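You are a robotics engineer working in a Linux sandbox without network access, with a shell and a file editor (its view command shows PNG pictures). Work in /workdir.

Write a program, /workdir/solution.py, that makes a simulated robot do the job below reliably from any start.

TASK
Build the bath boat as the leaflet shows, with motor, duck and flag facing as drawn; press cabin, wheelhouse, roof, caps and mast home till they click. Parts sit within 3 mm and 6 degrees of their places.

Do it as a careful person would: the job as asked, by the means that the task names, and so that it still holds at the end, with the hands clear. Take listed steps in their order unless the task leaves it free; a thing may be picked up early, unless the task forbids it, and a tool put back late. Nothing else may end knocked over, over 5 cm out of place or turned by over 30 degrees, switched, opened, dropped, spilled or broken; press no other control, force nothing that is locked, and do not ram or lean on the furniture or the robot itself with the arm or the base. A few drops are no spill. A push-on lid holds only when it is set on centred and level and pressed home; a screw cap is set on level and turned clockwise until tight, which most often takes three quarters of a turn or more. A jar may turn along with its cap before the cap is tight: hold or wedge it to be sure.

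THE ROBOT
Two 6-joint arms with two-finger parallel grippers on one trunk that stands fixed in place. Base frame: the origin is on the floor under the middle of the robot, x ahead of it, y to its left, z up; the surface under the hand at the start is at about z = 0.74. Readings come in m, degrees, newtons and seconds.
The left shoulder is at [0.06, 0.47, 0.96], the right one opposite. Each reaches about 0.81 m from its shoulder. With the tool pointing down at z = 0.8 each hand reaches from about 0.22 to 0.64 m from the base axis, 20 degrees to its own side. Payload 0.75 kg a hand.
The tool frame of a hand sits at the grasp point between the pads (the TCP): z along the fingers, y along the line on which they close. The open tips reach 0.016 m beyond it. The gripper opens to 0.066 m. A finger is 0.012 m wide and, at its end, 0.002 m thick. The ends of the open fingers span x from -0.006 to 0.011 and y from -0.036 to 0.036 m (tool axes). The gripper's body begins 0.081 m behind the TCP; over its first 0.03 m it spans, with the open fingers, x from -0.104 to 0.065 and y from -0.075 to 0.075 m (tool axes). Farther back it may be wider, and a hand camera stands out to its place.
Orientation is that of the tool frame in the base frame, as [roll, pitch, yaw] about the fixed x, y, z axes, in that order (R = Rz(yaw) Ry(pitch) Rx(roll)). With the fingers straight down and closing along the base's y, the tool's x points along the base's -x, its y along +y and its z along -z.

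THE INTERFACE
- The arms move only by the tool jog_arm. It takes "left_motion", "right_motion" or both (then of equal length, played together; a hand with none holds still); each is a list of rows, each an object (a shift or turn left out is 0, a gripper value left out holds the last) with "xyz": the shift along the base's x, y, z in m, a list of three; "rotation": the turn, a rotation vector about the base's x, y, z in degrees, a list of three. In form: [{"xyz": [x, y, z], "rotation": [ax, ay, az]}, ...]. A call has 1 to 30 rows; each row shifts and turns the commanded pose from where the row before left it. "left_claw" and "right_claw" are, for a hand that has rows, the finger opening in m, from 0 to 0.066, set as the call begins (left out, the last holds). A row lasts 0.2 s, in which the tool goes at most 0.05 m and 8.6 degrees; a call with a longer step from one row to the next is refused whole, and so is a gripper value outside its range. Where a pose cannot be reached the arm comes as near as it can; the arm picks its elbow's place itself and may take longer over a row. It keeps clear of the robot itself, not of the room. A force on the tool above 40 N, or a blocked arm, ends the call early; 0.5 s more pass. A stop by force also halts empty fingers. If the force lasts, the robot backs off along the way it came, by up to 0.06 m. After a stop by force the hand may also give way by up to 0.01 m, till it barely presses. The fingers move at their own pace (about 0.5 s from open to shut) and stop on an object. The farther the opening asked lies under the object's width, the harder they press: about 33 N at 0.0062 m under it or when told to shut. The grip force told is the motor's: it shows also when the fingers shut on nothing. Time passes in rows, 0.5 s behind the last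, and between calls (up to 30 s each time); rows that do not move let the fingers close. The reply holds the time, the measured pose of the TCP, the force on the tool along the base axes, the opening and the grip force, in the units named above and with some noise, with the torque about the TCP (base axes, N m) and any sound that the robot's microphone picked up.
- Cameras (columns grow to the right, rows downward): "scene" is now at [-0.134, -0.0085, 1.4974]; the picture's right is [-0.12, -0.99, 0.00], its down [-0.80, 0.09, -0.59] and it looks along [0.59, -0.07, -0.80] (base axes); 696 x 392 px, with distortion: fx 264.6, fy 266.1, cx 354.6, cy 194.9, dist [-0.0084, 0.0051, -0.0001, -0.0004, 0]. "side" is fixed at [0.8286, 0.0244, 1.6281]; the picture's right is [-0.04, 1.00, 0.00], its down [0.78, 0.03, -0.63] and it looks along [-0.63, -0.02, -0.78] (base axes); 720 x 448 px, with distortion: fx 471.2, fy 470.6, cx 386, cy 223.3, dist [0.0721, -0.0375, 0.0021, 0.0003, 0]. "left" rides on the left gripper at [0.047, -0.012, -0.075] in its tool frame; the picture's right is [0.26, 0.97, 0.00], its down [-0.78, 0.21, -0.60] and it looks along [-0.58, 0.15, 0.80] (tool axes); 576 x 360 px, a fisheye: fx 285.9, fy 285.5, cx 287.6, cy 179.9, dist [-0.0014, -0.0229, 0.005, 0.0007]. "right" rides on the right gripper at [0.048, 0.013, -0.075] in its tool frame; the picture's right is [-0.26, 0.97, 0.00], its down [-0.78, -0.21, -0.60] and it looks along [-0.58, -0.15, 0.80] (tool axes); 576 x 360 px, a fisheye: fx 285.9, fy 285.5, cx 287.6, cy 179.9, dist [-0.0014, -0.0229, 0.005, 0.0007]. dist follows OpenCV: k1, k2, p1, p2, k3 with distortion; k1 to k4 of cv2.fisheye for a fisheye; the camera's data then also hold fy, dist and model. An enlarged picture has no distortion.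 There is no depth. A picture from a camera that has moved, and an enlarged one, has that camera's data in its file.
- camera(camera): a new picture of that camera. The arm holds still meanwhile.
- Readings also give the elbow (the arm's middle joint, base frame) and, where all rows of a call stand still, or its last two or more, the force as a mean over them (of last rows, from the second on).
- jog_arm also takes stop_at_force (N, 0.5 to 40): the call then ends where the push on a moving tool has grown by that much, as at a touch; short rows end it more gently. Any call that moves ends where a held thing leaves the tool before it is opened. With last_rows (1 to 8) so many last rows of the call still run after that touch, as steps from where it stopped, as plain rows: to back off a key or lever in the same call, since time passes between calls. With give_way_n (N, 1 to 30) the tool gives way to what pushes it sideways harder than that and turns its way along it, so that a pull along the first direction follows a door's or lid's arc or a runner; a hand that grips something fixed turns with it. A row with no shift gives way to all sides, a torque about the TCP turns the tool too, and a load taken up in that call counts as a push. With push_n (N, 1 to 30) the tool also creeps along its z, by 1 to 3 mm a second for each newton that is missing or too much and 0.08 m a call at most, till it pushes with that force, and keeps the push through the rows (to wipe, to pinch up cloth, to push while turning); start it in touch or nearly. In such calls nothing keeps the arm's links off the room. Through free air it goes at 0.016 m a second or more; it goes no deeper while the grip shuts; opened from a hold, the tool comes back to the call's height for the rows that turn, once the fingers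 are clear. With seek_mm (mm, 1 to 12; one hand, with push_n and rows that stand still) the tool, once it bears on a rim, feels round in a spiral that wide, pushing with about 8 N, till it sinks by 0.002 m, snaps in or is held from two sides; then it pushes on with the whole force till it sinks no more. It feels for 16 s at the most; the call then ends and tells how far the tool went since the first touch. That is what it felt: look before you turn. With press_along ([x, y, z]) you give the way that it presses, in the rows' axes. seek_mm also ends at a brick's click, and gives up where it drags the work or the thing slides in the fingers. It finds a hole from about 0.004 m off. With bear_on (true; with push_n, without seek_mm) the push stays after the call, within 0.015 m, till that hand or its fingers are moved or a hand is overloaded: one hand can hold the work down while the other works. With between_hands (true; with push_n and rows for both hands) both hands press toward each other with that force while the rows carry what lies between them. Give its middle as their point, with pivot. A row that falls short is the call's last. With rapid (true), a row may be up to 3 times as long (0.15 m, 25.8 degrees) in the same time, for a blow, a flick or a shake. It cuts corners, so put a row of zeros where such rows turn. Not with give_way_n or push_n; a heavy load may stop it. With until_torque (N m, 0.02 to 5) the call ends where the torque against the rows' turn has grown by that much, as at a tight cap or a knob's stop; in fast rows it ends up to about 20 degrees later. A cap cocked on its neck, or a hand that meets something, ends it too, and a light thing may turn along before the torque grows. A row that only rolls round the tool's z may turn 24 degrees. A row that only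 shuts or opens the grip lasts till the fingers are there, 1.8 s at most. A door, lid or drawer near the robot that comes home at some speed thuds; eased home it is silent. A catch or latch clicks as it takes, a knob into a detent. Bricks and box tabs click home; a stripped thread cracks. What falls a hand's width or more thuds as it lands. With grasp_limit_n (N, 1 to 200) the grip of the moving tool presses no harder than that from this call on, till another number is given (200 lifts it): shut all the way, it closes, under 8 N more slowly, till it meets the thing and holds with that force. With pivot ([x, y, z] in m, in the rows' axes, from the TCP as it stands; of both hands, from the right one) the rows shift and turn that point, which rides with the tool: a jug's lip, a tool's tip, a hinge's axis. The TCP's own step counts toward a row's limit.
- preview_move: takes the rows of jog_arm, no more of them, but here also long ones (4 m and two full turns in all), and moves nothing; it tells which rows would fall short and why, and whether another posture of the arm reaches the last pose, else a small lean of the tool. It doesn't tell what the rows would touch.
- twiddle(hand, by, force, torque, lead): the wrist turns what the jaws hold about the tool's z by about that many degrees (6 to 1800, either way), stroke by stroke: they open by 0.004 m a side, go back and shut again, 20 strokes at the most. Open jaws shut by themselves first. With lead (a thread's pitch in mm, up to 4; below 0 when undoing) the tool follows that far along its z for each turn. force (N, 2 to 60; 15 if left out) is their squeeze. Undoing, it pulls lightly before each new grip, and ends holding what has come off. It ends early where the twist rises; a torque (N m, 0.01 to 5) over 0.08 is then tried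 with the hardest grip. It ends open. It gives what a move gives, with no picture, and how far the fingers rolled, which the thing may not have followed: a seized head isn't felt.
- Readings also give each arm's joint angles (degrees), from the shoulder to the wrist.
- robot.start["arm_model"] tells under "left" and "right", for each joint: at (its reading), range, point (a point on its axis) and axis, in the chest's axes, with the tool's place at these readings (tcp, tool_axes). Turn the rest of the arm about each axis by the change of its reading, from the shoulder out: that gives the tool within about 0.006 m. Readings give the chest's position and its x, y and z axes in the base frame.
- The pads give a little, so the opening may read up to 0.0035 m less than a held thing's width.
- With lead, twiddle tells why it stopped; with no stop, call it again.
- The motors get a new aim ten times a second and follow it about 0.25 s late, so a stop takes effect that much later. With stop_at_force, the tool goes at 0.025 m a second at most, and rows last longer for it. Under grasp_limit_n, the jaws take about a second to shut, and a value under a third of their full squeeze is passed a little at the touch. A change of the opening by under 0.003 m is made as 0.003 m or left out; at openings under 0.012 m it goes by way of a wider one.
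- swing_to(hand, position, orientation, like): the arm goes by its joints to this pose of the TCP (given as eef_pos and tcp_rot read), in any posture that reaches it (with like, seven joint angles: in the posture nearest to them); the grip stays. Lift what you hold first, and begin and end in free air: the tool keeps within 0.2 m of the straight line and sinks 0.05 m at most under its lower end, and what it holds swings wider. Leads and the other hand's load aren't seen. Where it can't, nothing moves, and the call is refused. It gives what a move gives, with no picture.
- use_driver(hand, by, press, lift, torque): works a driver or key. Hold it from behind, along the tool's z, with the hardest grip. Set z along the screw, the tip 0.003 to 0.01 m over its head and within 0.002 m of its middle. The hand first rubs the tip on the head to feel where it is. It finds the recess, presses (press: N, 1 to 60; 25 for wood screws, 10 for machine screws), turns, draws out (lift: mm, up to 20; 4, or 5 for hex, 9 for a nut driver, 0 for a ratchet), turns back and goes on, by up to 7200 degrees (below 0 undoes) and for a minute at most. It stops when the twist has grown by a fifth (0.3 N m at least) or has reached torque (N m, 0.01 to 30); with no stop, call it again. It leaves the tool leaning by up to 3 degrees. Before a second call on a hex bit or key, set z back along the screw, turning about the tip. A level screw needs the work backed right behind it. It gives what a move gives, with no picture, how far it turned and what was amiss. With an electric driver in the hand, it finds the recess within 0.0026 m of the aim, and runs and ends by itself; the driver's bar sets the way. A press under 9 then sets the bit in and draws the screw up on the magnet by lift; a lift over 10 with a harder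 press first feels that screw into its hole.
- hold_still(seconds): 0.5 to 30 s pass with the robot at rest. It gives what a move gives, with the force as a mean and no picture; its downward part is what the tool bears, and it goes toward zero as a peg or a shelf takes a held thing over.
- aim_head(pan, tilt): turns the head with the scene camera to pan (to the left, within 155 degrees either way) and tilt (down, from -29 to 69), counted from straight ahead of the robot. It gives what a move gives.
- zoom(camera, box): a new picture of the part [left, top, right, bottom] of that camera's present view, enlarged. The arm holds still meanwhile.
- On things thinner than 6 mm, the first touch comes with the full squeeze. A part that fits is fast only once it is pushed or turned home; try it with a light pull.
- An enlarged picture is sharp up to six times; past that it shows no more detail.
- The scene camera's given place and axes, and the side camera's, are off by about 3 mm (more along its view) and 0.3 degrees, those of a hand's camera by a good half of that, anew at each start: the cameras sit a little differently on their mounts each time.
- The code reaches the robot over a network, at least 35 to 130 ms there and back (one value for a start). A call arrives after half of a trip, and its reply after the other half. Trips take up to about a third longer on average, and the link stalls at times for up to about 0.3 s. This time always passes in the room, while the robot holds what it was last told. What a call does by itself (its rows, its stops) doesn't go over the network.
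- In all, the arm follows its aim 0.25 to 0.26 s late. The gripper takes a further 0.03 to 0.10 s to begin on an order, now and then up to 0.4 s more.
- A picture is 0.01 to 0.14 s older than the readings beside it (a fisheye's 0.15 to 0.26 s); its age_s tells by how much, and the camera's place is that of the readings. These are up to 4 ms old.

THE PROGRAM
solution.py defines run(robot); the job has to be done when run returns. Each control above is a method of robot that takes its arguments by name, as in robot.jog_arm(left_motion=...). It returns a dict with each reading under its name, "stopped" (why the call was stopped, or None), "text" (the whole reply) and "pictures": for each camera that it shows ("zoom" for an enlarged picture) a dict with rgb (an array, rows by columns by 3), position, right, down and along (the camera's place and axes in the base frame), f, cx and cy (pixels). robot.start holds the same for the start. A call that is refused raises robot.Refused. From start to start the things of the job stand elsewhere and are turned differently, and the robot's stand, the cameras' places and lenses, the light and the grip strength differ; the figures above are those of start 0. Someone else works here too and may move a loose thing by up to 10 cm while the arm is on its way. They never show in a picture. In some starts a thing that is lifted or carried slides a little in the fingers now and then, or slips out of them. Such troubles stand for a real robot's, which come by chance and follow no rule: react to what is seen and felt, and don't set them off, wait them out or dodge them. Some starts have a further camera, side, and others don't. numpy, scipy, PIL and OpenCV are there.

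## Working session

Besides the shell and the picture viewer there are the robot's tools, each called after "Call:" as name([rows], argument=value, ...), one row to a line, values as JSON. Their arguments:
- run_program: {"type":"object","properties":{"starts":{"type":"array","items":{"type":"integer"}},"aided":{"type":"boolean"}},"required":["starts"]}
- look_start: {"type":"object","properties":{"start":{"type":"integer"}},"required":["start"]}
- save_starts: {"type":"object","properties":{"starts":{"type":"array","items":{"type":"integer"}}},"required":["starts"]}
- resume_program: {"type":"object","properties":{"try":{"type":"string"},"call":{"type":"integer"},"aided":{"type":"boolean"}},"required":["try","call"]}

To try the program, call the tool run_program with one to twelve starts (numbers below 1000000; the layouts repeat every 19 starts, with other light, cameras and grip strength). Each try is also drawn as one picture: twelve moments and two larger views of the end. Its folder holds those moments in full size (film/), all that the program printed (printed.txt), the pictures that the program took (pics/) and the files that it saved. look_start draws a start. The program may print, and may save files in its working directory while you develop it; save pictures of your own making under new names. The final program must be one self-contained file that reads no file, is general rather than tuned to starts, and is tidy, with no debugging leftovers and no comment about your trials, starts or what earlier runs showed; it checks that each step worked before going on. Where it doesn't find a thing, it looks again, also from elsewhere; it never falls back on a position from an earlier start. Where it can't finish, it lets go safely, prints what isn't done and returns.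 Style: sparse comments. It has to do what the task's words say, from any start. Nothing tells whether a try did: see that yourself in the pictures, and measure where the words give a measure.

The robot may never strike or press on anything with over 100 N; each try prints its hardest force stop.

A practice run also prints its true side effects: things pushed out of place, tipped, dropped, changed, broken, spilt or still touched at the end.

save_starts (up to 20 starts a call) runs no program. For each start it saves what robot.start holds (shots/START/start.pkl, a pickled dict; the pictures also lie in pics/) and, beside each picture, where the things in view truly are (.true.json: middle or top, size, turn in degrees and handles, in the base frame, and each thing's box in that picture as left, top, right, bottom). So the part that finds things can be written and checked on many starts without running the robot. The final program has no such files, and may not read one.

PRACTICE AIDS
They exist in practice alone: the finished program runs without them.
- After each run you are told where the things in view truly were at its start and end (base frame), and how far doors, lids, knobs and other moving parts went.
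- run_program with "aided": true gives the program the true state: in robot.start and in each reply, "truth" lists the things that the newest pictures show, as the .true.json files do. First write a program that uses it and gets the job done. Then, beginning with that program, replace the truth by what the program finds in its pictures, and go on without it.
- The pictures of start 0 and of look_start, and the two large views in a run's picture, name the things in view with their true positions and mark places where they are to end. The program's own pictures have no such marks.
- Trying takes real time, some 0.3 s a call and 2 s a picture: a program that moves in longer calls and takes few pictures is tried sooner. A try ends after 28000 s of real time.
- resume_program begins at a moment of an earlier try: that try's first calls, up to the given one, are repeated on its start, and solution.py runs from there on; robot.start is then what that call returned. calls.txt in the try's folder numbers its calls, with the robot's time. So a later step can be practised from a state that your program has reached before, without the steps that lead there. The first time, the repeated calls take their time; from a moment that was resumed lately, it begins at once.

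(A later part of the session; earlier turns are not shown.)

Call:
run_program(starts=[115,116,117,118,119,120,121,122,123,124,125,128])

```text
start 115: the program ran to its end; ended at 1514 s after 879 calls; force stops 0; side effects: none; picture: runs/048_start115/film.png
truly, at the start (base frame, m): toy boat hull middle [0.501, -0.048, 0.763], turned 120.0 degrees; ballast weight middle [0.445, 0.139, 0.751], turned 173.0 degrees; clockwork motor middle [0.562, 0.182, 0.752], turned 64.0 degrees; paddle wheel middle [0.53, 0.287, 0.775], turned 56.0 degrees; upper deck middle [0.329, 0.348, 0.759], turned -97.0 degrees; duck captain middle [0.451, 0.22, 0.761], turned 68.0 degrees; boat funnel middle [0.423, -0.225, 0.766], turned -109.0 degrees; boat funnel middle [0.531, -0.359, 0.766], turned 65.0 degrees; toy life ring middle [0.357, -0.217, 0.75], turned -98.0 degrees; boat cabin middle [0.418, 0.338, 0.787], turned -97.0 degrees; wheelhouse middle [0.334, 0.179, 0.765], turned -86.0 degrees; wheelhouse roof middle [0.448, -0.451, 0.755], turned -137.0 degrees; funnel cap middle [0.508, -0.304, 0.754], turned 3.0 degrees; funnel cap middle [0.565, -0.416, 0.752], turned 109.0 degrees; flag mast middle [0.46, -0.339, 0.754], turned 117.0 degrees; boat parts board middle [0.418, 0.293, 0.747], turned -97.0 degrees
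truly, at the end (base frame, m): toy boat hull middle [0.313, -0.013, 0.763], turned -92.0 degrees; ballast weight middle [0.313, -0.032, 0.769], turned 97.0 degrees; clockwork motor middle [0.314, 0.017, 0.77], turned -92.0 degrees; paddle wheel middle [0.319, 0.099, 0.774], turned -92.0 degrees; upper deck middle [0.314, -0.005, 0.807], turned -92.0 degrees; duck captain middle [0.312, -0.039, 0.824], turned -91.0 degrees; boat funnel middle [0.315, 0.035, 0.822], turned 126.0 degrees; boat funnel middle [0.314, 0.005, 0.822], turned 66.0 degrees; toy life ring middle [0.309, -0.103, 0.775], turned 74.0 degrees; boat cabin middle [0.313, -0.005, 0.81], turned -93.0 degrees; wheelhouse middle [0.312, -0.039, 0.825], turned 87.0 degrees; wheelhouse roof middle [0.312, -0.039, 0.848], turned -94.0 degrees; funnel cap middle [0.315, 0.035, 0.847], turned -71.0 degrees; funnel cap middle [0.314, 0.005, 0.847], turned -137.0 degrees; flag mast middle [0.309, -0.093, 0.816], turned -93.0 degrees; boat trim board middle [0.418, -0.347, 0.752], turned -86.0 degrees
done 14 calls 879 looks 141 real 1824s cpu 117s

start 116: the program ran to its end; ended at 1307 s after 767 calls; force stops 0; side effects: none; picture: runs/048_start116/film.png
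truly, at the start (base frame, m): toy boat hull middle [0.435, -0.126, 0.763], turned 162.0 degrees; ballast weight middle [0.464, 0.109, 0.763], turned -50.0 degrees; clockwork motor middle [0.5, 0.354, 0.761], turned 138.0 degrees; paddle wheel middle [0.362, 0.223, 0.775], turned -175.0 degrees; upper deck middle [0.265, 0.265, 0.759], turned -87.0 degrees; duck captain middle [0.414, 0.236, 0.761], turned 103.0 degrees; boat funnel middle [0.47, -0.484, 0.766], turned 63.0 degrees; boat funnel middle [0.441, -0.347, 0.766], turned 78.0 degrees; toy life ring middle [0.313, -0.368, 0.753], turned -164.0 degrees; boat cabin middle [0.341, 0.354, 0.776], turned -93.0 degrees; wheelhouse middle [0.343, 0.134, 0.765], turned 25.0 degrees; wheelhouse roof middle [0.321, -0.305, 0.755], turned -72.0 degrees; funnel cap middle [0.341, -0.451, 0.754], turned -139.0 degrees; funnel cap middle [0.406, -0.401, 0.754], turned 112.0 degrees; flag mast middle [0.413, -0.484, 0.751], turned -24.0 degrees; yellow plug middle [0.574, -0.417, 0.754], turned -90.0 degrees
truly, at the end (base frame, m): toy boat hull middle [0.274, -0.048, 0.763], turned -87.0 degrees; ballast weight middle [0.276, -0.067, 0.769], turned -140.0 degrees; clockwork motor middle [0.273, -0.018, 0.77], turned -87.0 degrees; paddle wheel middle [0.269, 0.063, 0.774], turned 93.0 degrees; upper deck middle [0.273, -0.04, 0.807], turned -88.0 degrees; duck captain middle [0.275, -0.075, 0.824], turned -87.0 degrees; boat funnel middle [0.273, -0.031, 0.822], turned -175.0 degrees; boat funnel middle [0.272, -0.001, 0.822], turned 96.0 degrees; toy life ring middle [0.279, -0.138, 0.775], turned -71.0 degrees; boat cabin middle [0.274, -0.041, 0.81], turned -87.0 degrees; wheelhouse middle [0.275, -0.074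, 0.825], turned 93.0 degrees; wheelhouse roof middle [0.275, -0.074, 0.848], turned 2.0 degrees; funnel cap middle [0.273, -0.031, 0.847], turned -84.0 degrees; funnel cap middle [0.272, -0.001, 0.847], turned -34.0 degrees; flag mast middle [0.278, -0.129, 0.816], turned -88.0 degrees; boat trim board middle [0.363, -0.38, 0.752], turned -93.0 degrees
done 14 calls 767 looks 125 real 1627s cpu 82s

start 117: the program ran to its end; ended at 1436 s after 847 calls; force stops 0; side effects: none; picture: runs/048_start117/film.png
truly, at the start (base frame, m): toy boat hull middle [0.471, 0.051, 0.763], turned -104.0 degrees; ballast weight middle [0.394, 0.329, 0.763], turned -93.0 degrees; clockwork motor middle [0.461, 0.479, 0.756], turned -90.0 degrees; paddle wheel middle [0.478, 0.307, 0.775], turned -129.0 degrees; upper deck middle [0.285, 0.37, 0.759], turned -90.0 degrees; duck captain middle [0.398, 0.267, 0.761], turned -80.0 degrees; boat funnel middle [0.397, -0.345, 0.766], turned -21.0 degrees; boat funnel middle [0.409, -0.151, 0.758], turned 3.0 degrees; toy life ring middle [0.365, -0.395, 0.753], turned -68.0 degrees; boat cabin middle [0.376, 0.443, 0.776], turned -89.0 degrees; wheelhouse middle [0.32, 0.195, 0.764], turned -90.0 degrees; wheelhouse roof middle [0.481, -0.214, 0.755], turned 126.0 degrees; funnel cap middle [0.321, -0.206, 0.754], turned -12.0 degrees; funnel cap middle [0.437, -0.417, 0.754], turned -89.0 degrees; flag mast middle [0.511, -0.33, 0.76], turned 103.0 degrees; boat parts board middle [0.38, 0.325, 0.747], turned -90.0 degrees
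truly, at the end (base frame, m): toy boat hull middle [0.293, -0.004, 0.763], turned -90.0 degrees; ballast weight middle [0.293, -0.022, 0.769], turned -117.0 degrees; clockwork motor middle [0.294, 0.026, 0.77], turned -90.0 degrees; paddle wheel middle [0.295, 0.108, 0.774], turned 90.0 degrees; upper deck middle [0.294, 0.004, 0.807], turned -89.0 degrees; duck captain middle [0.295, -0.031, 0.824], turned -88.0 degrees; boat funnel middle [0.294, 0.014, 0.822], turned 92.0 degrees; boat funnel middle [0.293, 0.044, 0.822], turned -174.0 degrees; toy life ring middle [0.294, -0.094, 0.775], turned 17.0 degrees; boat cabin middle [0.293, 0.004, 0.81], turned -90.0 degrees; wheelhouse middle [0.295, -0.03, 0.825], turned 92.0 degrees; wheelhouse roof middle [0.295, -0.03, 0.848], turned 2.0 degrees; funnel cap middle [0.293, 0.044, 0.847], turned -135.0 degrees; funnel cap middle [0.293, 0.014, 0.847], turned 102.0 degrees; flag mast middle [0.293, -0.085, 0.816], turned -89.0 degrees; boat parts board middle [0.379, 0.327, 0.747], turned -90.0 degrees
done 14 calls 847 looks 137 real 1764s cpu 81s

start 118: the program ran to its end; ended at 1323 s after 787 calls; force stops 0; side effects: none; picture: runs/048_start118/film.png
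truly, at the start (base frame, m): toy boat hull middle [0.423, -0.094, 0.763], turned -150.0 degrees; ballast weight middle [0.427, 0.162, 0.763], turned -115.0 degrees; clockwork motor middle [0.498, 0.199, 0.764], turned 126.0 degrees; paddle wheel middle [0.338, 0.185, 0.775], turned 180.0 degrees; upper deck middle [0.268, 0.293, 0.759], turned -87.0 degrees; duck captain middle [0.473, 0.154, 0.761], turned 3.0 degrees; boat funnel middle [0.323, -0.233, 0.751], turned -179.0 degrees; boat funnel middle [0.384, -0.275, 0.766], turned -170.0 degrees; toy life ring middle [0.369, -0.426, 0.753], turned 175.0 degrees; boat cabin middle [0.358, 0.297, 0.787], turned -87.0 degrees; wheelhouse middle [0.454, 0.268, 0.765], turned -18.0 degrees; wheelhouse roof middle [0.312, -0.501, 0.755], turned 32.0 degrees; funnel cap middle [0.5, -0.299, 0.754], turned -89.0 degrees; funnel cap middle [0.375, -0.488, 0.754], turned -50.0 degrees; flag mast middle [0.433, -0.256, 0.748], turned 53.0 degrees; boat trim board middle [0.38, -0.385, 0.752], turned -90.0 degrees
truly, at the end (base frame, m): toy boat hull middle [0.281, -0.031, 0.763], turned -89.0 degrees; ballast weight middle [0.282, -0.049, 0.769], turned -115.0 degrees; clockwork motor middle [0.281, -0.002, 0.77], turned -89.0 degrees; paddle wheel middle [0.279, 0.081, 0.774], turned 91.0 degrees; upper deck middle [0.281, -0.023, 0.807], turned -89.0 degrees; duck captain middle [0.282, -0.057, 0.824], turned -88.0 degrees; boat funnel middle [0.28, -0.013, 0.822], turned -30.0 degrees; boat funnel middle [0.28, 0.016, 0.822], turned -108.0 degrees; toy life ring middle [0.284, -0.122, 0.775], turned -86.0 degrees; boat cabin middle [0.281, -0.023, 0.81], turned -88.0 degrees; wheelhouse middle [0.282, -0.057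, 0.825], turned 91.0 degrees; wheelhouse roof middle [0.282, -0.057, 0.848], turned 1.0 degrees; funnel cap middle [0.28, 0.017, 0.847], turned -161.0 degrees; funnel cap middle [0.281, -0.013, 0.847], turned 2.0 degrees; flag mast middle [0.283, -0.111, 0.816], turned -88.0 degrees; boat trim board middle [0.38, -0.385, 0.752], turned -90.0 degrees
done 14 calls 787 looks 131 real 1581s cpu 80s

start 119: the program ran to its end; ended at 1542 s after 909 calls; force stops 0; side effects: none; picture: runs/048_start119/film.png
truly, at the start (base frame, m): toy boat hull middle [0.452, 0.014, 0.763], turned -126.0 degrees; ballast weight middle [0.55, 0.243, 0.763], turned 125.0 degrees; clockwork motor middle [0.515, 0.162, 0.752], turned 169.0 degrees; paddle wheel middle [0.498, 0.391, 0.775], turned -87.0 degrees; upper deck middle [0.329, 0.358, 0.759], turned -87.0 degrees; duck captain middle [0.607, 0.184, 0.749], turned -69.0 degrees; boat funnel middle [0.407, -0.23, 0.766], turned -81.0 degrees; boat funnel middle [0.339, -0.392, 0.766], turned 166.0 degrees; toy life ring middle [0.405, -0.397, 0.753], turned -124.0 degrees; boat cabin middle [0.419, 0.362, 0.787], turned -87.0 degrees; wheelhouse middle [0.352, 0.259, 0.765], turned -21.0 degrees; wheelhouse roof middle [0.347, -0.332, 0.755], turned 116.0 degrees; funnel cap middle [0.524, -0.303, 0.754], turned -164.0 degrees; funnel cap middle [0.466, -0.397, 0.754], turned 42.0 degrees; flag mast middle [0.556, -0.426, 0.748], turned -67.0 degrees; boat trim board middle [0.422, -0.284, 0.752], turned -86.0 degrees
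truly, at the end (base frame, m): toy boat hull middle [0.335, -0.012, 0.763], turned -90.0 degrees; ballast weight middle [0.335, -0.03, 0.769], turned -179.0 degrees; clockwork motor middle [0.335, 0.018, 0.77], turned -90.0 degrees; paddle wheel middle [0.336, 0.1, 0.774], turned -91.0 degrees; upper deck middle [0.335, -0.004, 0.807], turned -90.0 degrees; duck captain middle [0.335, -0.039, 0.823], turned -89.0 degrees; boat funnel middle [0.335, 0.036, 0.822], turned -93.0 degrees; boat funnel middle [0.335, 0.006, 0.822], turned -116.0 degrees; toy life ring middle [0.334, -0.102, 0.775], turned 46.0 degrees; boat cabin middle [0.335, -0.004, 0.809], turned -90.0 degrees; wheelhouse middle [0.334, -0.038, 0.825], turned 90.0 degrees; wheelhouse roof middle [0.334, -0.038, 0.848], turned -90.0 degrees; funnel cap middle [0.335, 0.036, 0.847], turned -139.0 degrees; funnel cap middle [0.335, 0.006, 0.847], turned 6.0 degrees; flag mast middle [0.335, -0.092, 0.816], turned -90.0 degrees; boat parts board middle [0.427, 0.317, 0.747], turned -87.0 degrees
done 14 calls 909 looks 140 real 1859s cpu 97s

start 120: the program ran to its end; ended at 1302 s after 785 calls; force stops 0; side effects: none; picture: runs/048_start120/film.png
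truly, at the start (base frame, m): toy boat hull middle [0.406, 0.029, 0.763], turned 105.0 degrees; ballast weight middle [0.462, 0.299, 0.763], turned -173.0 degrees; clockwork motor middle [0.525, 0.245, 0.756], turned 2.0 degrees; paddle wheel middle [0.453, 0.405, 0.775], turned -97.0 degrees; upper deck middle [0.281, 0.4, 0.759], turned -97.0 degrees; duck captain middle [0.354, 0.299, 0.761], turned -156.0 degrees; boat funnel middle [0.377, -0.35, 0.766], turned 126.0 degrees; boat funnel middle [0.296, -0.181, 0.766], turned -175.0 degrees; toy life ring middle [0.432, -0.355, 0.753], turned 101.0 degrees; boat cabin middle [0.37, 0.389, 0.787], turned -97.0 degrees; wheelhouse middle [0.296, 0.277, 0.765], turned -138.0 degrees; wheelhouse roof middle [0.388, -0.179, 0.755], turned 154.0 degrees; funnel cap middle [0.362, -0.408, 0.754], turned -63.0 degrees; funnel cap middle [0.292, -0.374, 0.754], turned -91.0 degrees; flag mast middle [0.49, -0.399, 0.754], turned -100.0 degrees; boat parts board middle [0.37, 0.344, 0.747], turned -97.0 degrees
truly, at the end (base frame, m): toy boat hull middle [0.279, 0.002, 0.763], turned -88.0 degrees; ballast weight middle [0.28, -0.016, 0.769], turned 127.0 degrees; clockwork motor middle [0.279, 0.031, 0.77], turned -88.0 degrees; paddle wheel middle [0.276, 0.113, 0.774], turned 92.0 degrees; upper deck middle [0.279, 0.009, 0.807], turned -88.0 degrees; duck captain middle [0.28, -0.026, 0.824], turned -88.0 degrees; boat funnel middle [0.279, 0.02, 0.822], turned 129.0 degrees; boat funnel middle [0.278, 0.05, 0.822], turned 137.0 degrees; toy life ring middle [0.282, -0.088, 0.775], turned -162.0 degrees; boat cabin middle [0.279, 0.01, 0.81], turned -88.0 degrees; wheelhouse middle [0.28, -0.025, 0.825],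 turned 92.0 degrees; wheelhouse roof middle [0.28, -0.025, 0.848], turned -179.0 degrees; funnel cap middle [0.279, 0.02, 0.847], turned 34.0 degrees; funnel cap middle [0.278, 0.05, 0.847], turned -164.0 degrees; flag mast middle [0.282, -0.079, 0.816], turned -87.0 degrees; boat parts board middle [0.37, 0.344, 0.747], turned -97.0 degrees
done 14 calls 785 looks 128 real 1652s cpu 81s

start 121: the program ran to its end; ended at 1456 s after 849 calls; force stops 0; side effects: none; picture: runs/048_start121/film.png
truly, at the start (base frame, m): toy boat hull middle [0.373, 0.024, 0.763], turned -85.0 degrees; ballast weight middle [0.413, 0.235, 0.763], turned 163.0 degrees; clockwork motor middle [0.259, 0.169, 0.752], turned 165.0 degrees; paddle wheel middle [0.417, 0.379, 0.775], turned 19.0 degrees; upper deck middle [0.217, 0.372, 0.759], turned -94.0 degrees; duck captain middle [0.27, 0.243, 0.761], turned -67.0 degrees; boat funnel middle [0.366, -0.202, 0.766], turned 39.0 degrees; boat funnel middle [0.432, -0.234, 0.766], turned -59.0 degrees; toy life ring middle [0.271, -0.18, 0.753], turned 178.0 degrees; boat cabin middle [0.307, 0.366, 0.787], turned -94.0 degrees; wheelhouse middle [0.321, 0.221, 0.765], turned -106.0 degrees; wheelhouse roof middle [0.335, -0.331, 0.755], turned -122.0 degrees; funnel cap middle [0.423, -0.358, 0.754], turned 18.0 degrees; funnel cap middle [0.411, -0.304, 0.754], turned 172.0 degrees; flag mast middle [0.29, -0.401, 0.746], turned -80.0 degrees; boat trim board middle [0.31, -0.253, 0.752], turned -92.0 degrees
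truly, at the end (base frame, m): toy boat hull middle [0.333, -0.005, 0.763], turned -45.0 degrees; ballast weight middle [0.345, -0.018, 0.769], turned -40.0 degrees; clockwork motor middle [0.312, 0.016, 0.77], turned -45.0 degrees; paddle wheel middle [0.254, 0.075, 0.774], turned -45.0 degrees; upper deck middle [0.327, -0.001, 0.807], turned -45.0 degrees; duck captain middle [0.352, -0.025, 0.823], turned -46.0 degrees; boat funnel middle [0.299, 0.029, 0.822], turned -39.0 degrees; boat funnel middle [0.32, 0.007, 0.822], turned -9.0 degrees; toy life ring middle [0.397, -0.069, 0.775], turned -29.0 degrees; boat cabin middle [0.327, 0.0, 0.809], turned -45.0 degrees; wheelhouse middle [0.351, -0.025, 0.825], turned 135.0 degrees; wheelhouse roof middle [0.351, -0.025, 0.848], turned -44.0 degrees; funnel cap middle [0.32, 0.007, 0.847], turned 171.0 degrees; funnel cap middle [0.299, 0.028, 0.847], turned 105.0 degrees; flag mast middle [0.39, -0.062, 0.816], turned -45.0 degrees; boat parts board middle [0.308, 0.322, 0.747], turned -93.0 degrees
done 14 calls 849 looks 135 real 1770s cpu 80s

start 122: the program ran to its end; ended at 1490 s after 885 calls; force stops 0; side effects: none; picture: runs/048_start122/film.png
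truly, at the start (base frame, m): toy boat hull middle [0.415, 0.067, 0.763], turned 110.0 degrees; ballast weight middle [0.408, 0.255, 0.763], turned 33.0 degrees; clockwork motor middle [0.36, 0.215, 0.752], turned 0.0 degrees; paddle wheel middle [0.441, 0.503, 0.771], turned 0.0 degrees; upper deck middle [0.277, 0.415, 0.759], turned -91.0 degrees; duck captain middle [0.495, 0.357, 0.761], turned -56.0 degrees; boat funnel middle [0.397, -0.138, 0.766], turned 114.0 degrees; boat funnel middle [0.443, -0.168, 0.766], turned 158.0 degrees; toy life ring middle [0.51, -0.297, 0.753], turned 71.0 degrees; boat cabin middle [0.408, 0.363, 0.776], turned 104.0 degrees; wheelhouse middle [0.316, 0.311, 0.765], turned -120.0 degrees; wheelhouse roof middle [0.336, -0.104, 0.752], turned -97.0 degrees; funnel cap middle [0.399, -0.369, 0.753], turned 141.0 degrees; funnel cap middle [0.297, -0.305, 0.754], turned -179.0 degrees; flag mast middle [0.322, -0.171, 0.754], turned -80.0 degrees; boat parts board middle [0.371, 0.369, 0.747], turned -91.0 degrees
truly, at the end (base frame, m): toy boat hull middle [0.326, -0.01, 0.763], turned -134.0 degrees; ballast weight middle [0.314, -0.022, 0.769], turned 49.0 degrees; clockwork motor middle [0.347, 0.012, 0.77], turned -134.0 degrees; paddle wheel middle [0.406, 0.069, 0.774], turned -134.0 degrees; upper deck middle [0.331, -0.005, 0.807], turned -135.0 degrees; duck captain middle [0.306, -0.029, 0.824], turned -135.0 degrees; boat funnel middle [0.36, 0.024, 0.822], turned 157.0 degrees; boat funnel middle [0.339, 0.002, 0.822], turned 99.0 degrees; toy life ring middle [0.262, -0.074, 0.775], turned 43.0 degrees; boat cabin middle [0.332, -0.004, 0.81], turned -135.0 degrees; wheelhouse middle [0.307, -0.029,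 0.825], turned 45.0 degrees; wheelhouse roof middle [0.307, -0.029, 0.848], turned -46.0 degrees; funnel cap middle [0.339, 0.003, 0.847], turned -52.0 degrees; funnel cap middle [0.36, 0.024, 0.847], turned -47.0 degrees; flag mast middle [0.27, -0.067, 0.816], turned -134.0 degrees; boat parts board middle [0.371, 0.369, 0.747], turned -91.0 degrees
done 14 calls 885 looks 142 real 1752s cpu 85s

start 123: the program ran to its end; ended at 4617 s after 2666 calls; force stops 0; side effects: none; picture: runs/048_start123/film.png
truly, at the start (base frame, m): toy boat hull middle [0.415, -0.034, 0.763], turned -9.0 degrees; ballast weight middle [0.37, 0.127, 0.763], turned 122.0 degrees; clockwork motor middle [0.524, 0.216, 0.752], turned 81.0 degrees; paddle wheel middle [0.465, 0.289, 0.775], turned -98.0 degrees; upper deck middle [0.266, 0.256, 0.759], turned -86.0 degrees; duck captain middle [0.255, 0.363, 0.749], turned 155.0 degrees; boat funnel middle [0.345, -0.166, 0.758], turned -5.0 degrees; boat funnel middle [0.457, -0.536, 0.751], turned 1.0 degrees; toy life ring middle [0.416, -0.306, 0.753], turned -171.0 degrees; boat cabin middle [0.356, 0.262, 0.787], turned -86.0 degrees; wheelhouse middle [0.319, 0.098, 0.765], turned -149.0 degrees; wheelhouse roof middle [0.386, -0.473, 0.755], turned -52.0 degrees; funnel cap middle [0.47, -0.262, 0.754], turned -40.0 degrees; funnel cap middle [0.334, -0.383, 0.754], turned -7.0 degrees; flag mast middle [0.462, -0.439, 0.754], turned 92.0 degrees; boat parts board middle [0.364, 0.217, 0.747], turned -86.0 degrees
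truly, at the end (base frame, m): toy boat hull middle [0.337, -0.002, 0.763], turned -153.0 degrees; ballast weight middle [0.32, -0.012, 0.769], turned -73.0 degrees; clockwork motor middle [0.363, 0.01, 0.77], turned -153.0 degrees; paddle wheel middle [0.436, 0.048, 0.774], turned -153.0 degrees; upper deck middle [0.323, 0.186, 0.759], turned 150.0 degrees; duck captain middle [0.293, 0.204, 0.775], turned 147.0 degrees; boat funnel middle [0.345, -0.166, 0.758], turned -5.0 degrees; boat funnel middle [0.457, -0.536, 0.751], turned 1.0 degrees; toy life ring middle [0.416, -0.306, 0.753], turned -171.0 degrees; boat cabin middle [0.343, 0.001, 0.81], turned -153.0 degrees; wheelhouse middle [0.294, 0.203, 0.777], turned 150.0 degrees; wheelhouse roof middle [0.386, -0.473, 0.755], turned -52.0 degrees; funnel cap middle [0.47, -0.262, 0.754], turned -40.0 degrees; funnel cap middle [0.334, -0.383, 0.754], turned -7.0 degrees; flag mast middle [0.462, -0.439, 0.754], turned 92.0 degrees; boat trim board middle [0.38, -0.385, 0.752], turned -90.0 degrees
The boat is not finished: the wheelhouse is not in place (the duck is not in place (the duck is not in sight)). Not fitted: roof, cap, cap, life ring, duck, mast, wheelhouse, funnel, funnel.
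done 6 calls 2666 looks 497 real 4388s cpu 604s

start 124: the program ran to its end; ended at 1449 s after 853 calls; force stops 0; side effects: none; picture: runs/048_start124/film.png
truly, at the start (base frame, m): toy boat hull middle [0.464, 0.044, 0.763], turned 115.0 degrees; ballast weight middle [0.471, 0.479, 0.751], turned 4.0 degrees; clockwork motor middle [0.527, 0.336, 0.764], turned -66.0 degrees; paddle wheel middle [0.51, 0.248, 0.775], turned 101.0 degrees; upper deck middle [0.316, 0.364, 0.759], turned -88.0 degrees; duck captain middle [0.447, 0.237, 0.761], turned 141.0 degrees; boat funnel middle [0.347, -0.325, 0.766], turned -1.0 degrees; boat funnel middle [0.515, -0.432, 0.751], turned -179.0 degrees; toy life ring middle [0.443, -0.152, 0.751], turned -177.0 degrees; boat cabin middle [0.389, 0.442, 0.776], turned -105.0 degrees; wheelhouse middle [0.362, 0.239, 0.765], turned 93.0 degrees; wheelhouse roof middle [0.43, -0.408, 0.755], turned 43.0 degrees; funnel cap middle [0.384, -0.232, 0.754], turned 117.0 degrees; funnel cap middle [0.526, -0.279, 0.754], turned -128.0 degrees; flag mast middle [0.404, -0.335, 0.754], turned 17.0 degrees; boat trim board middle [0.429, -0.284, 0.752], turned -88.0 degrees
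truly, at the end (base frame, m): toy boat hull middle [0.337, -0.008, 0.763], turned -86.0 degrees; ballast weight middle [0.338, -0.026, 0.769], turned 86.0 degrees; clockwork motor middle [0.335, 0.022, 0.77], turned -86.0 degrees; paddle wheel middle [0.328, 0.104, 0.774], turned 94.0 degrees; upper deck middle [0.336, -0.001, 0.807], turned -86.0 degrees; duck captain middle [0.338, -0.036, 0.824], turned -86.0 degrees; boat funnel middle [0.334, 0.039, 0.822], turned -47.0 degrees; boat funnel middle [0.336, 0.009, 0.822], turned 3.0 degrees; toy life ring middle [0.343, -0.098, 0.775], turned -25.0 degrees; boat cabin middle [0.336, -0.001, 0.81], turned -86.0 degrees; wheelhouse middle [0.338, -0.035, 0.825], turned 94.0 degrees; wheelhouse roof middle [0.338, -0.035, 0.848], turned 94.0 degrees; funnel cap middle [0.333, 0.039, 0.847], turned 93.0 degrees; funnel cap middle [0.335, 0.009, 0.847], turned 89.0 degrees; flag mast middle [0.342, -0.088, 0.816], turned -85.0 degrees; boat parts board middle [0.412, 0.321, 0.747], turned -88.0 degrees
done 15 calls 853 looks 136 real 1747s cpu 99s

start 125: the program ran to its end; ended at 1471 s after 868 calls; force stops 0; side effects: none; picture: runs/048_start125/film.png
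truly, at the start (base frame, m): toy boat hull middle [0.409, -0.047, 0.763], turned 171.0 degrees; ballast weight middle [0.406, 0.185, 0.763], turned -13.0 degrees; clockwork motor middle [0.457, 0.12, 0.764], turned 43.0 degrees; paddle wheel middle [0.507, 0.4, 0.766], turned -145.0 degrees; upper deck middle [0.285, 0.27, 0.759], turned -90.0 degrees; duck captain middle [0.454, 0.21, 0.761], turned -93.0 degrees; boat funnel middle [0.522, -0.522, 0.755], turned -104.0 degrees; boat funnel middle [0.446, -0.442, 0.766], turned 17.0 degrees; toy life ring middle [0.327, -0.515, 0.752], turned -123.0 degrees; boat cabin middle [0.375, 0.27, 0.787], turned -90.0 degrees; wheelhouse middle [0.531, 0.197, 0.762], turned 1.0 degrees; wheelhouse roof middle [0.375, -0.289, 0.755], turned -60.0 degrees; funnel cap middle [0.332, -0.415, 0.754], turned 30.0 degrees; funnel cap middle [0.296, -0.362, 0.754], turned -49.0 degrees; flag mast middle [0.43, -0.315, 0.754], turned 148.0 degrees; boat trim board middle [0.38, -0.392, 0.752], turned -96.0 degrees
truly, at the end (base frame, m): toy boat hull middle [0.286, -0.035, 0.763], turned -91.0 degrees; ballast weight middle [0.285, -0.054, 0.769], turned -161.0 degrees; clockwork motor middle [0.286, -0.006, 0.77], turned -91.0 degrees; paddle wheel middle [0.289, 0.076, 0.774], turned 89.0 degrees; upper deck middle [0.286, -0.027, 0.807], turned -91.0 degrees; duck captain middle [0.285, -0.062, 0.824], turned -90.0 degrees; boat funnel middle [0.286, -0.018, 0.822], turned 7.0 degrees; boat funnel middle [0.287, 0.012, 0.822], turned 57.0 degrees; toy life ring middle [0.285, -0.126, 0.775], turned 105.0 degrees; boat cabin middle [0.286, -0.028, 0.81], turned -91.0 degrees; wheelhouse middle [0.285, -0.061, 0.825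], turned 89.0 degrees; wheelhouse roof middle [0.285, -0.061, 0.848], turned -1.0 degrees; funnel cap middle [0.286, -0.018, 0.847], turned 138.0 degrees; funnel cap middle [0.287, 0.012, 0.847], turned 69.0 degrees; flag mast middle [0.285, -0.116, 0.816], turned -90.0 degrees; boat trim board middle [0.38, -0.392, 0.752], turned -96.0 degrees
done 14 calls 868 looks 134 real 1768s cpu 104s

start 128: the program ran to its end; ended at 1366 s after 807 calls; force stops 0; side effects: none; picture: runs/048_start128/film.png
truly, at the start (base frame, m): toy boat hull middle [0.407, -0.09, 0.763], turned 78.0 degrees; ballast weight middle [0.436, 0.375, 0.751], turned 2.0 degrees; clockwork motor middle [0.467, 0.266, 0.763], turned -89.0 degrees; paddle wheel middle [0.391, 0.115, 0.775], turned -2.0 degrees; upper deck middle [0.228, 0.257, 0.759], turned -89.0 degrees; duck captain middle [0.281, 0.157, 0.761], turned 89.0 degrees; boat funnel middle [0.352, -0.263, 0.766], turned 60.0 degrees; boat funnel middle [0.449, -0.497, 0.766], turned 45.0 degrees; toy life ring middle [0.328, -0.512, 0.752], turned 28.0 degrees; boat cabin middle [0.318, 0.259, 0.787], turned -89.0 degrees; wheelhouse middle [0.325, 0.093, 0.765], turned -57.0 degrees; wheelhouse roof middle [0.264, -0.322, 0.755], turned -67.0 degrees; funnel cap middle [0.377, -0.308, 0.754], turned -172.0 degrees; funnel cap middle [0.405, -0.261, 0.754], turned 6.0 degrees; flag mast middle [0.457, -0.354, 0.751], turned 164.0 degrees; boat parts board middle [0.324, 0.214, 0.747], turned -89.0 degrees
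truly, at the end (base frame, m): toy boat hull middle [0.327, -0.019, 0.763], turned -15.0 degrees; ballast weight middle [0.346, -0.024, 0.769], turned -22.0 degrees; clockwork motor middle [0.299, -0.012, 0.77], turned -15.0 degrees; paddle wheel middle [0.22, 0.01, 0.774], turned -16.0 degrees; upper deck middle [0.32, -0.017, 0.807], turned -15.0 degrees; duck captain middle [0.354, -0.025, 0.824], turned -16.0 degrees; boat funnel middle [0.281, -0.007, 0.822], turned -165.0 degrees; boat funnel middle [0.311, -0.014, 0.822], turned 143.0 degrees; toy life ring middle [0.415, -0.043, 0.775], turned -57.0 degrees; boat cabin middle [0.32, -0.017, 0.81], turned -16.0 degrees; wheelhouse middle [0.353, -0.025, 0.825], turned 165.0 degrees; wheelhouse roof middle [0.353, -0.025, 0.848], turned 76.0 degrees; funnel cap middle [0.31, -0.014, 0.847], turned -163.0 degrees; funnel cap middle [0.281, -0.006, 0.847], turned -7.0 degrees; flag mast middle [0.405, -0.041, 0.816], turned -14.0 degrees; boat trim board middle [0.33, -0.385, 0.752], turned -90.0 degrees
done 14 calls 807 looks 130 real 1656s cpu 98s
```

```bash
cd /workdir; grep -c TROUBLE runs/048_*/log.txt | sed 's/runs.048_//; s/.log.txt//' | tr '\n' ' '; echo; for s in 115 116 117 118 119 120 121 122 124 125 128; do grep TROUBLE runs/048_start$s/log.txt | sed "s/^/$s /"; done; grep -nE "STEP|TROUBLE|LETGO" runs/048_start123/log.txt | head -24
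```

```text
start115:1 start116:0 start117:0 start118:0 start119:0 start120:1 start121:0 start122:3 start123:48 start124:0 start125:2 start128:0 
115 [318] TROUBLE the paddle wheel has slid in the fingers
120 [281] TROUBLE the cabin has slid in the fingers
122 [252] TROUBLE stopped in row 6 (left hand): the held thing left the tool; the commanded pose is now the measured one
122 [326] TROUBLE the cabin has slid in the fingers
122 [404] TROUBLE the deck has slid in the fingers
125 [175] TROUBLE the ballast is not square in its seat
125 [304] TROUBLE stopped in row 6 (left hand): the held thing left the tool; the commanded pose is now the measured one
196:[84] STEP 0 motor call 84
442:[189] STEP 1 ballast call 189
552:[230] STEP 2 paddle wheel call 230
656:[271] STEP 3 cabin call 271
799:[330] STEP 4 deck call 330
909:[374] STEP 5 duck call 374
1187:[485] STEP 6 wheelhouse call 485
1352:[552] TROUBLE out of reach
1450:[603] TROUBLE the boat has shifted
1609:[669] TROUBLE the wheelhouse has turned the duck
1611:[670] LETGO
1647:[685] STEP 5 duck call 685
1666:[700] TROUBLE the duck is not where it was
1741:[751] TROUBLE the duck is not in sight
1816:[801] TROUBLE the duck is not in sight
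1891:[852] TROUBLE the duck is not in sight
1965:[902] TROUBLE the duck is not in sight
2039:[951] TROUBLE the duck is not in sight
2114:[1001] TROUBLE the duck is not in sight
2189:[1051] TROUBLE the duck is not in sight
2264:[1102] TROUBLE the duck is not in sight
2339:[1152] TROUBLE the duck is not in sight
2340:[1152] TROUBLE the duck is not in place (the duck is not in sight)
2341:[1152] STEP 5 duck call 1152
```

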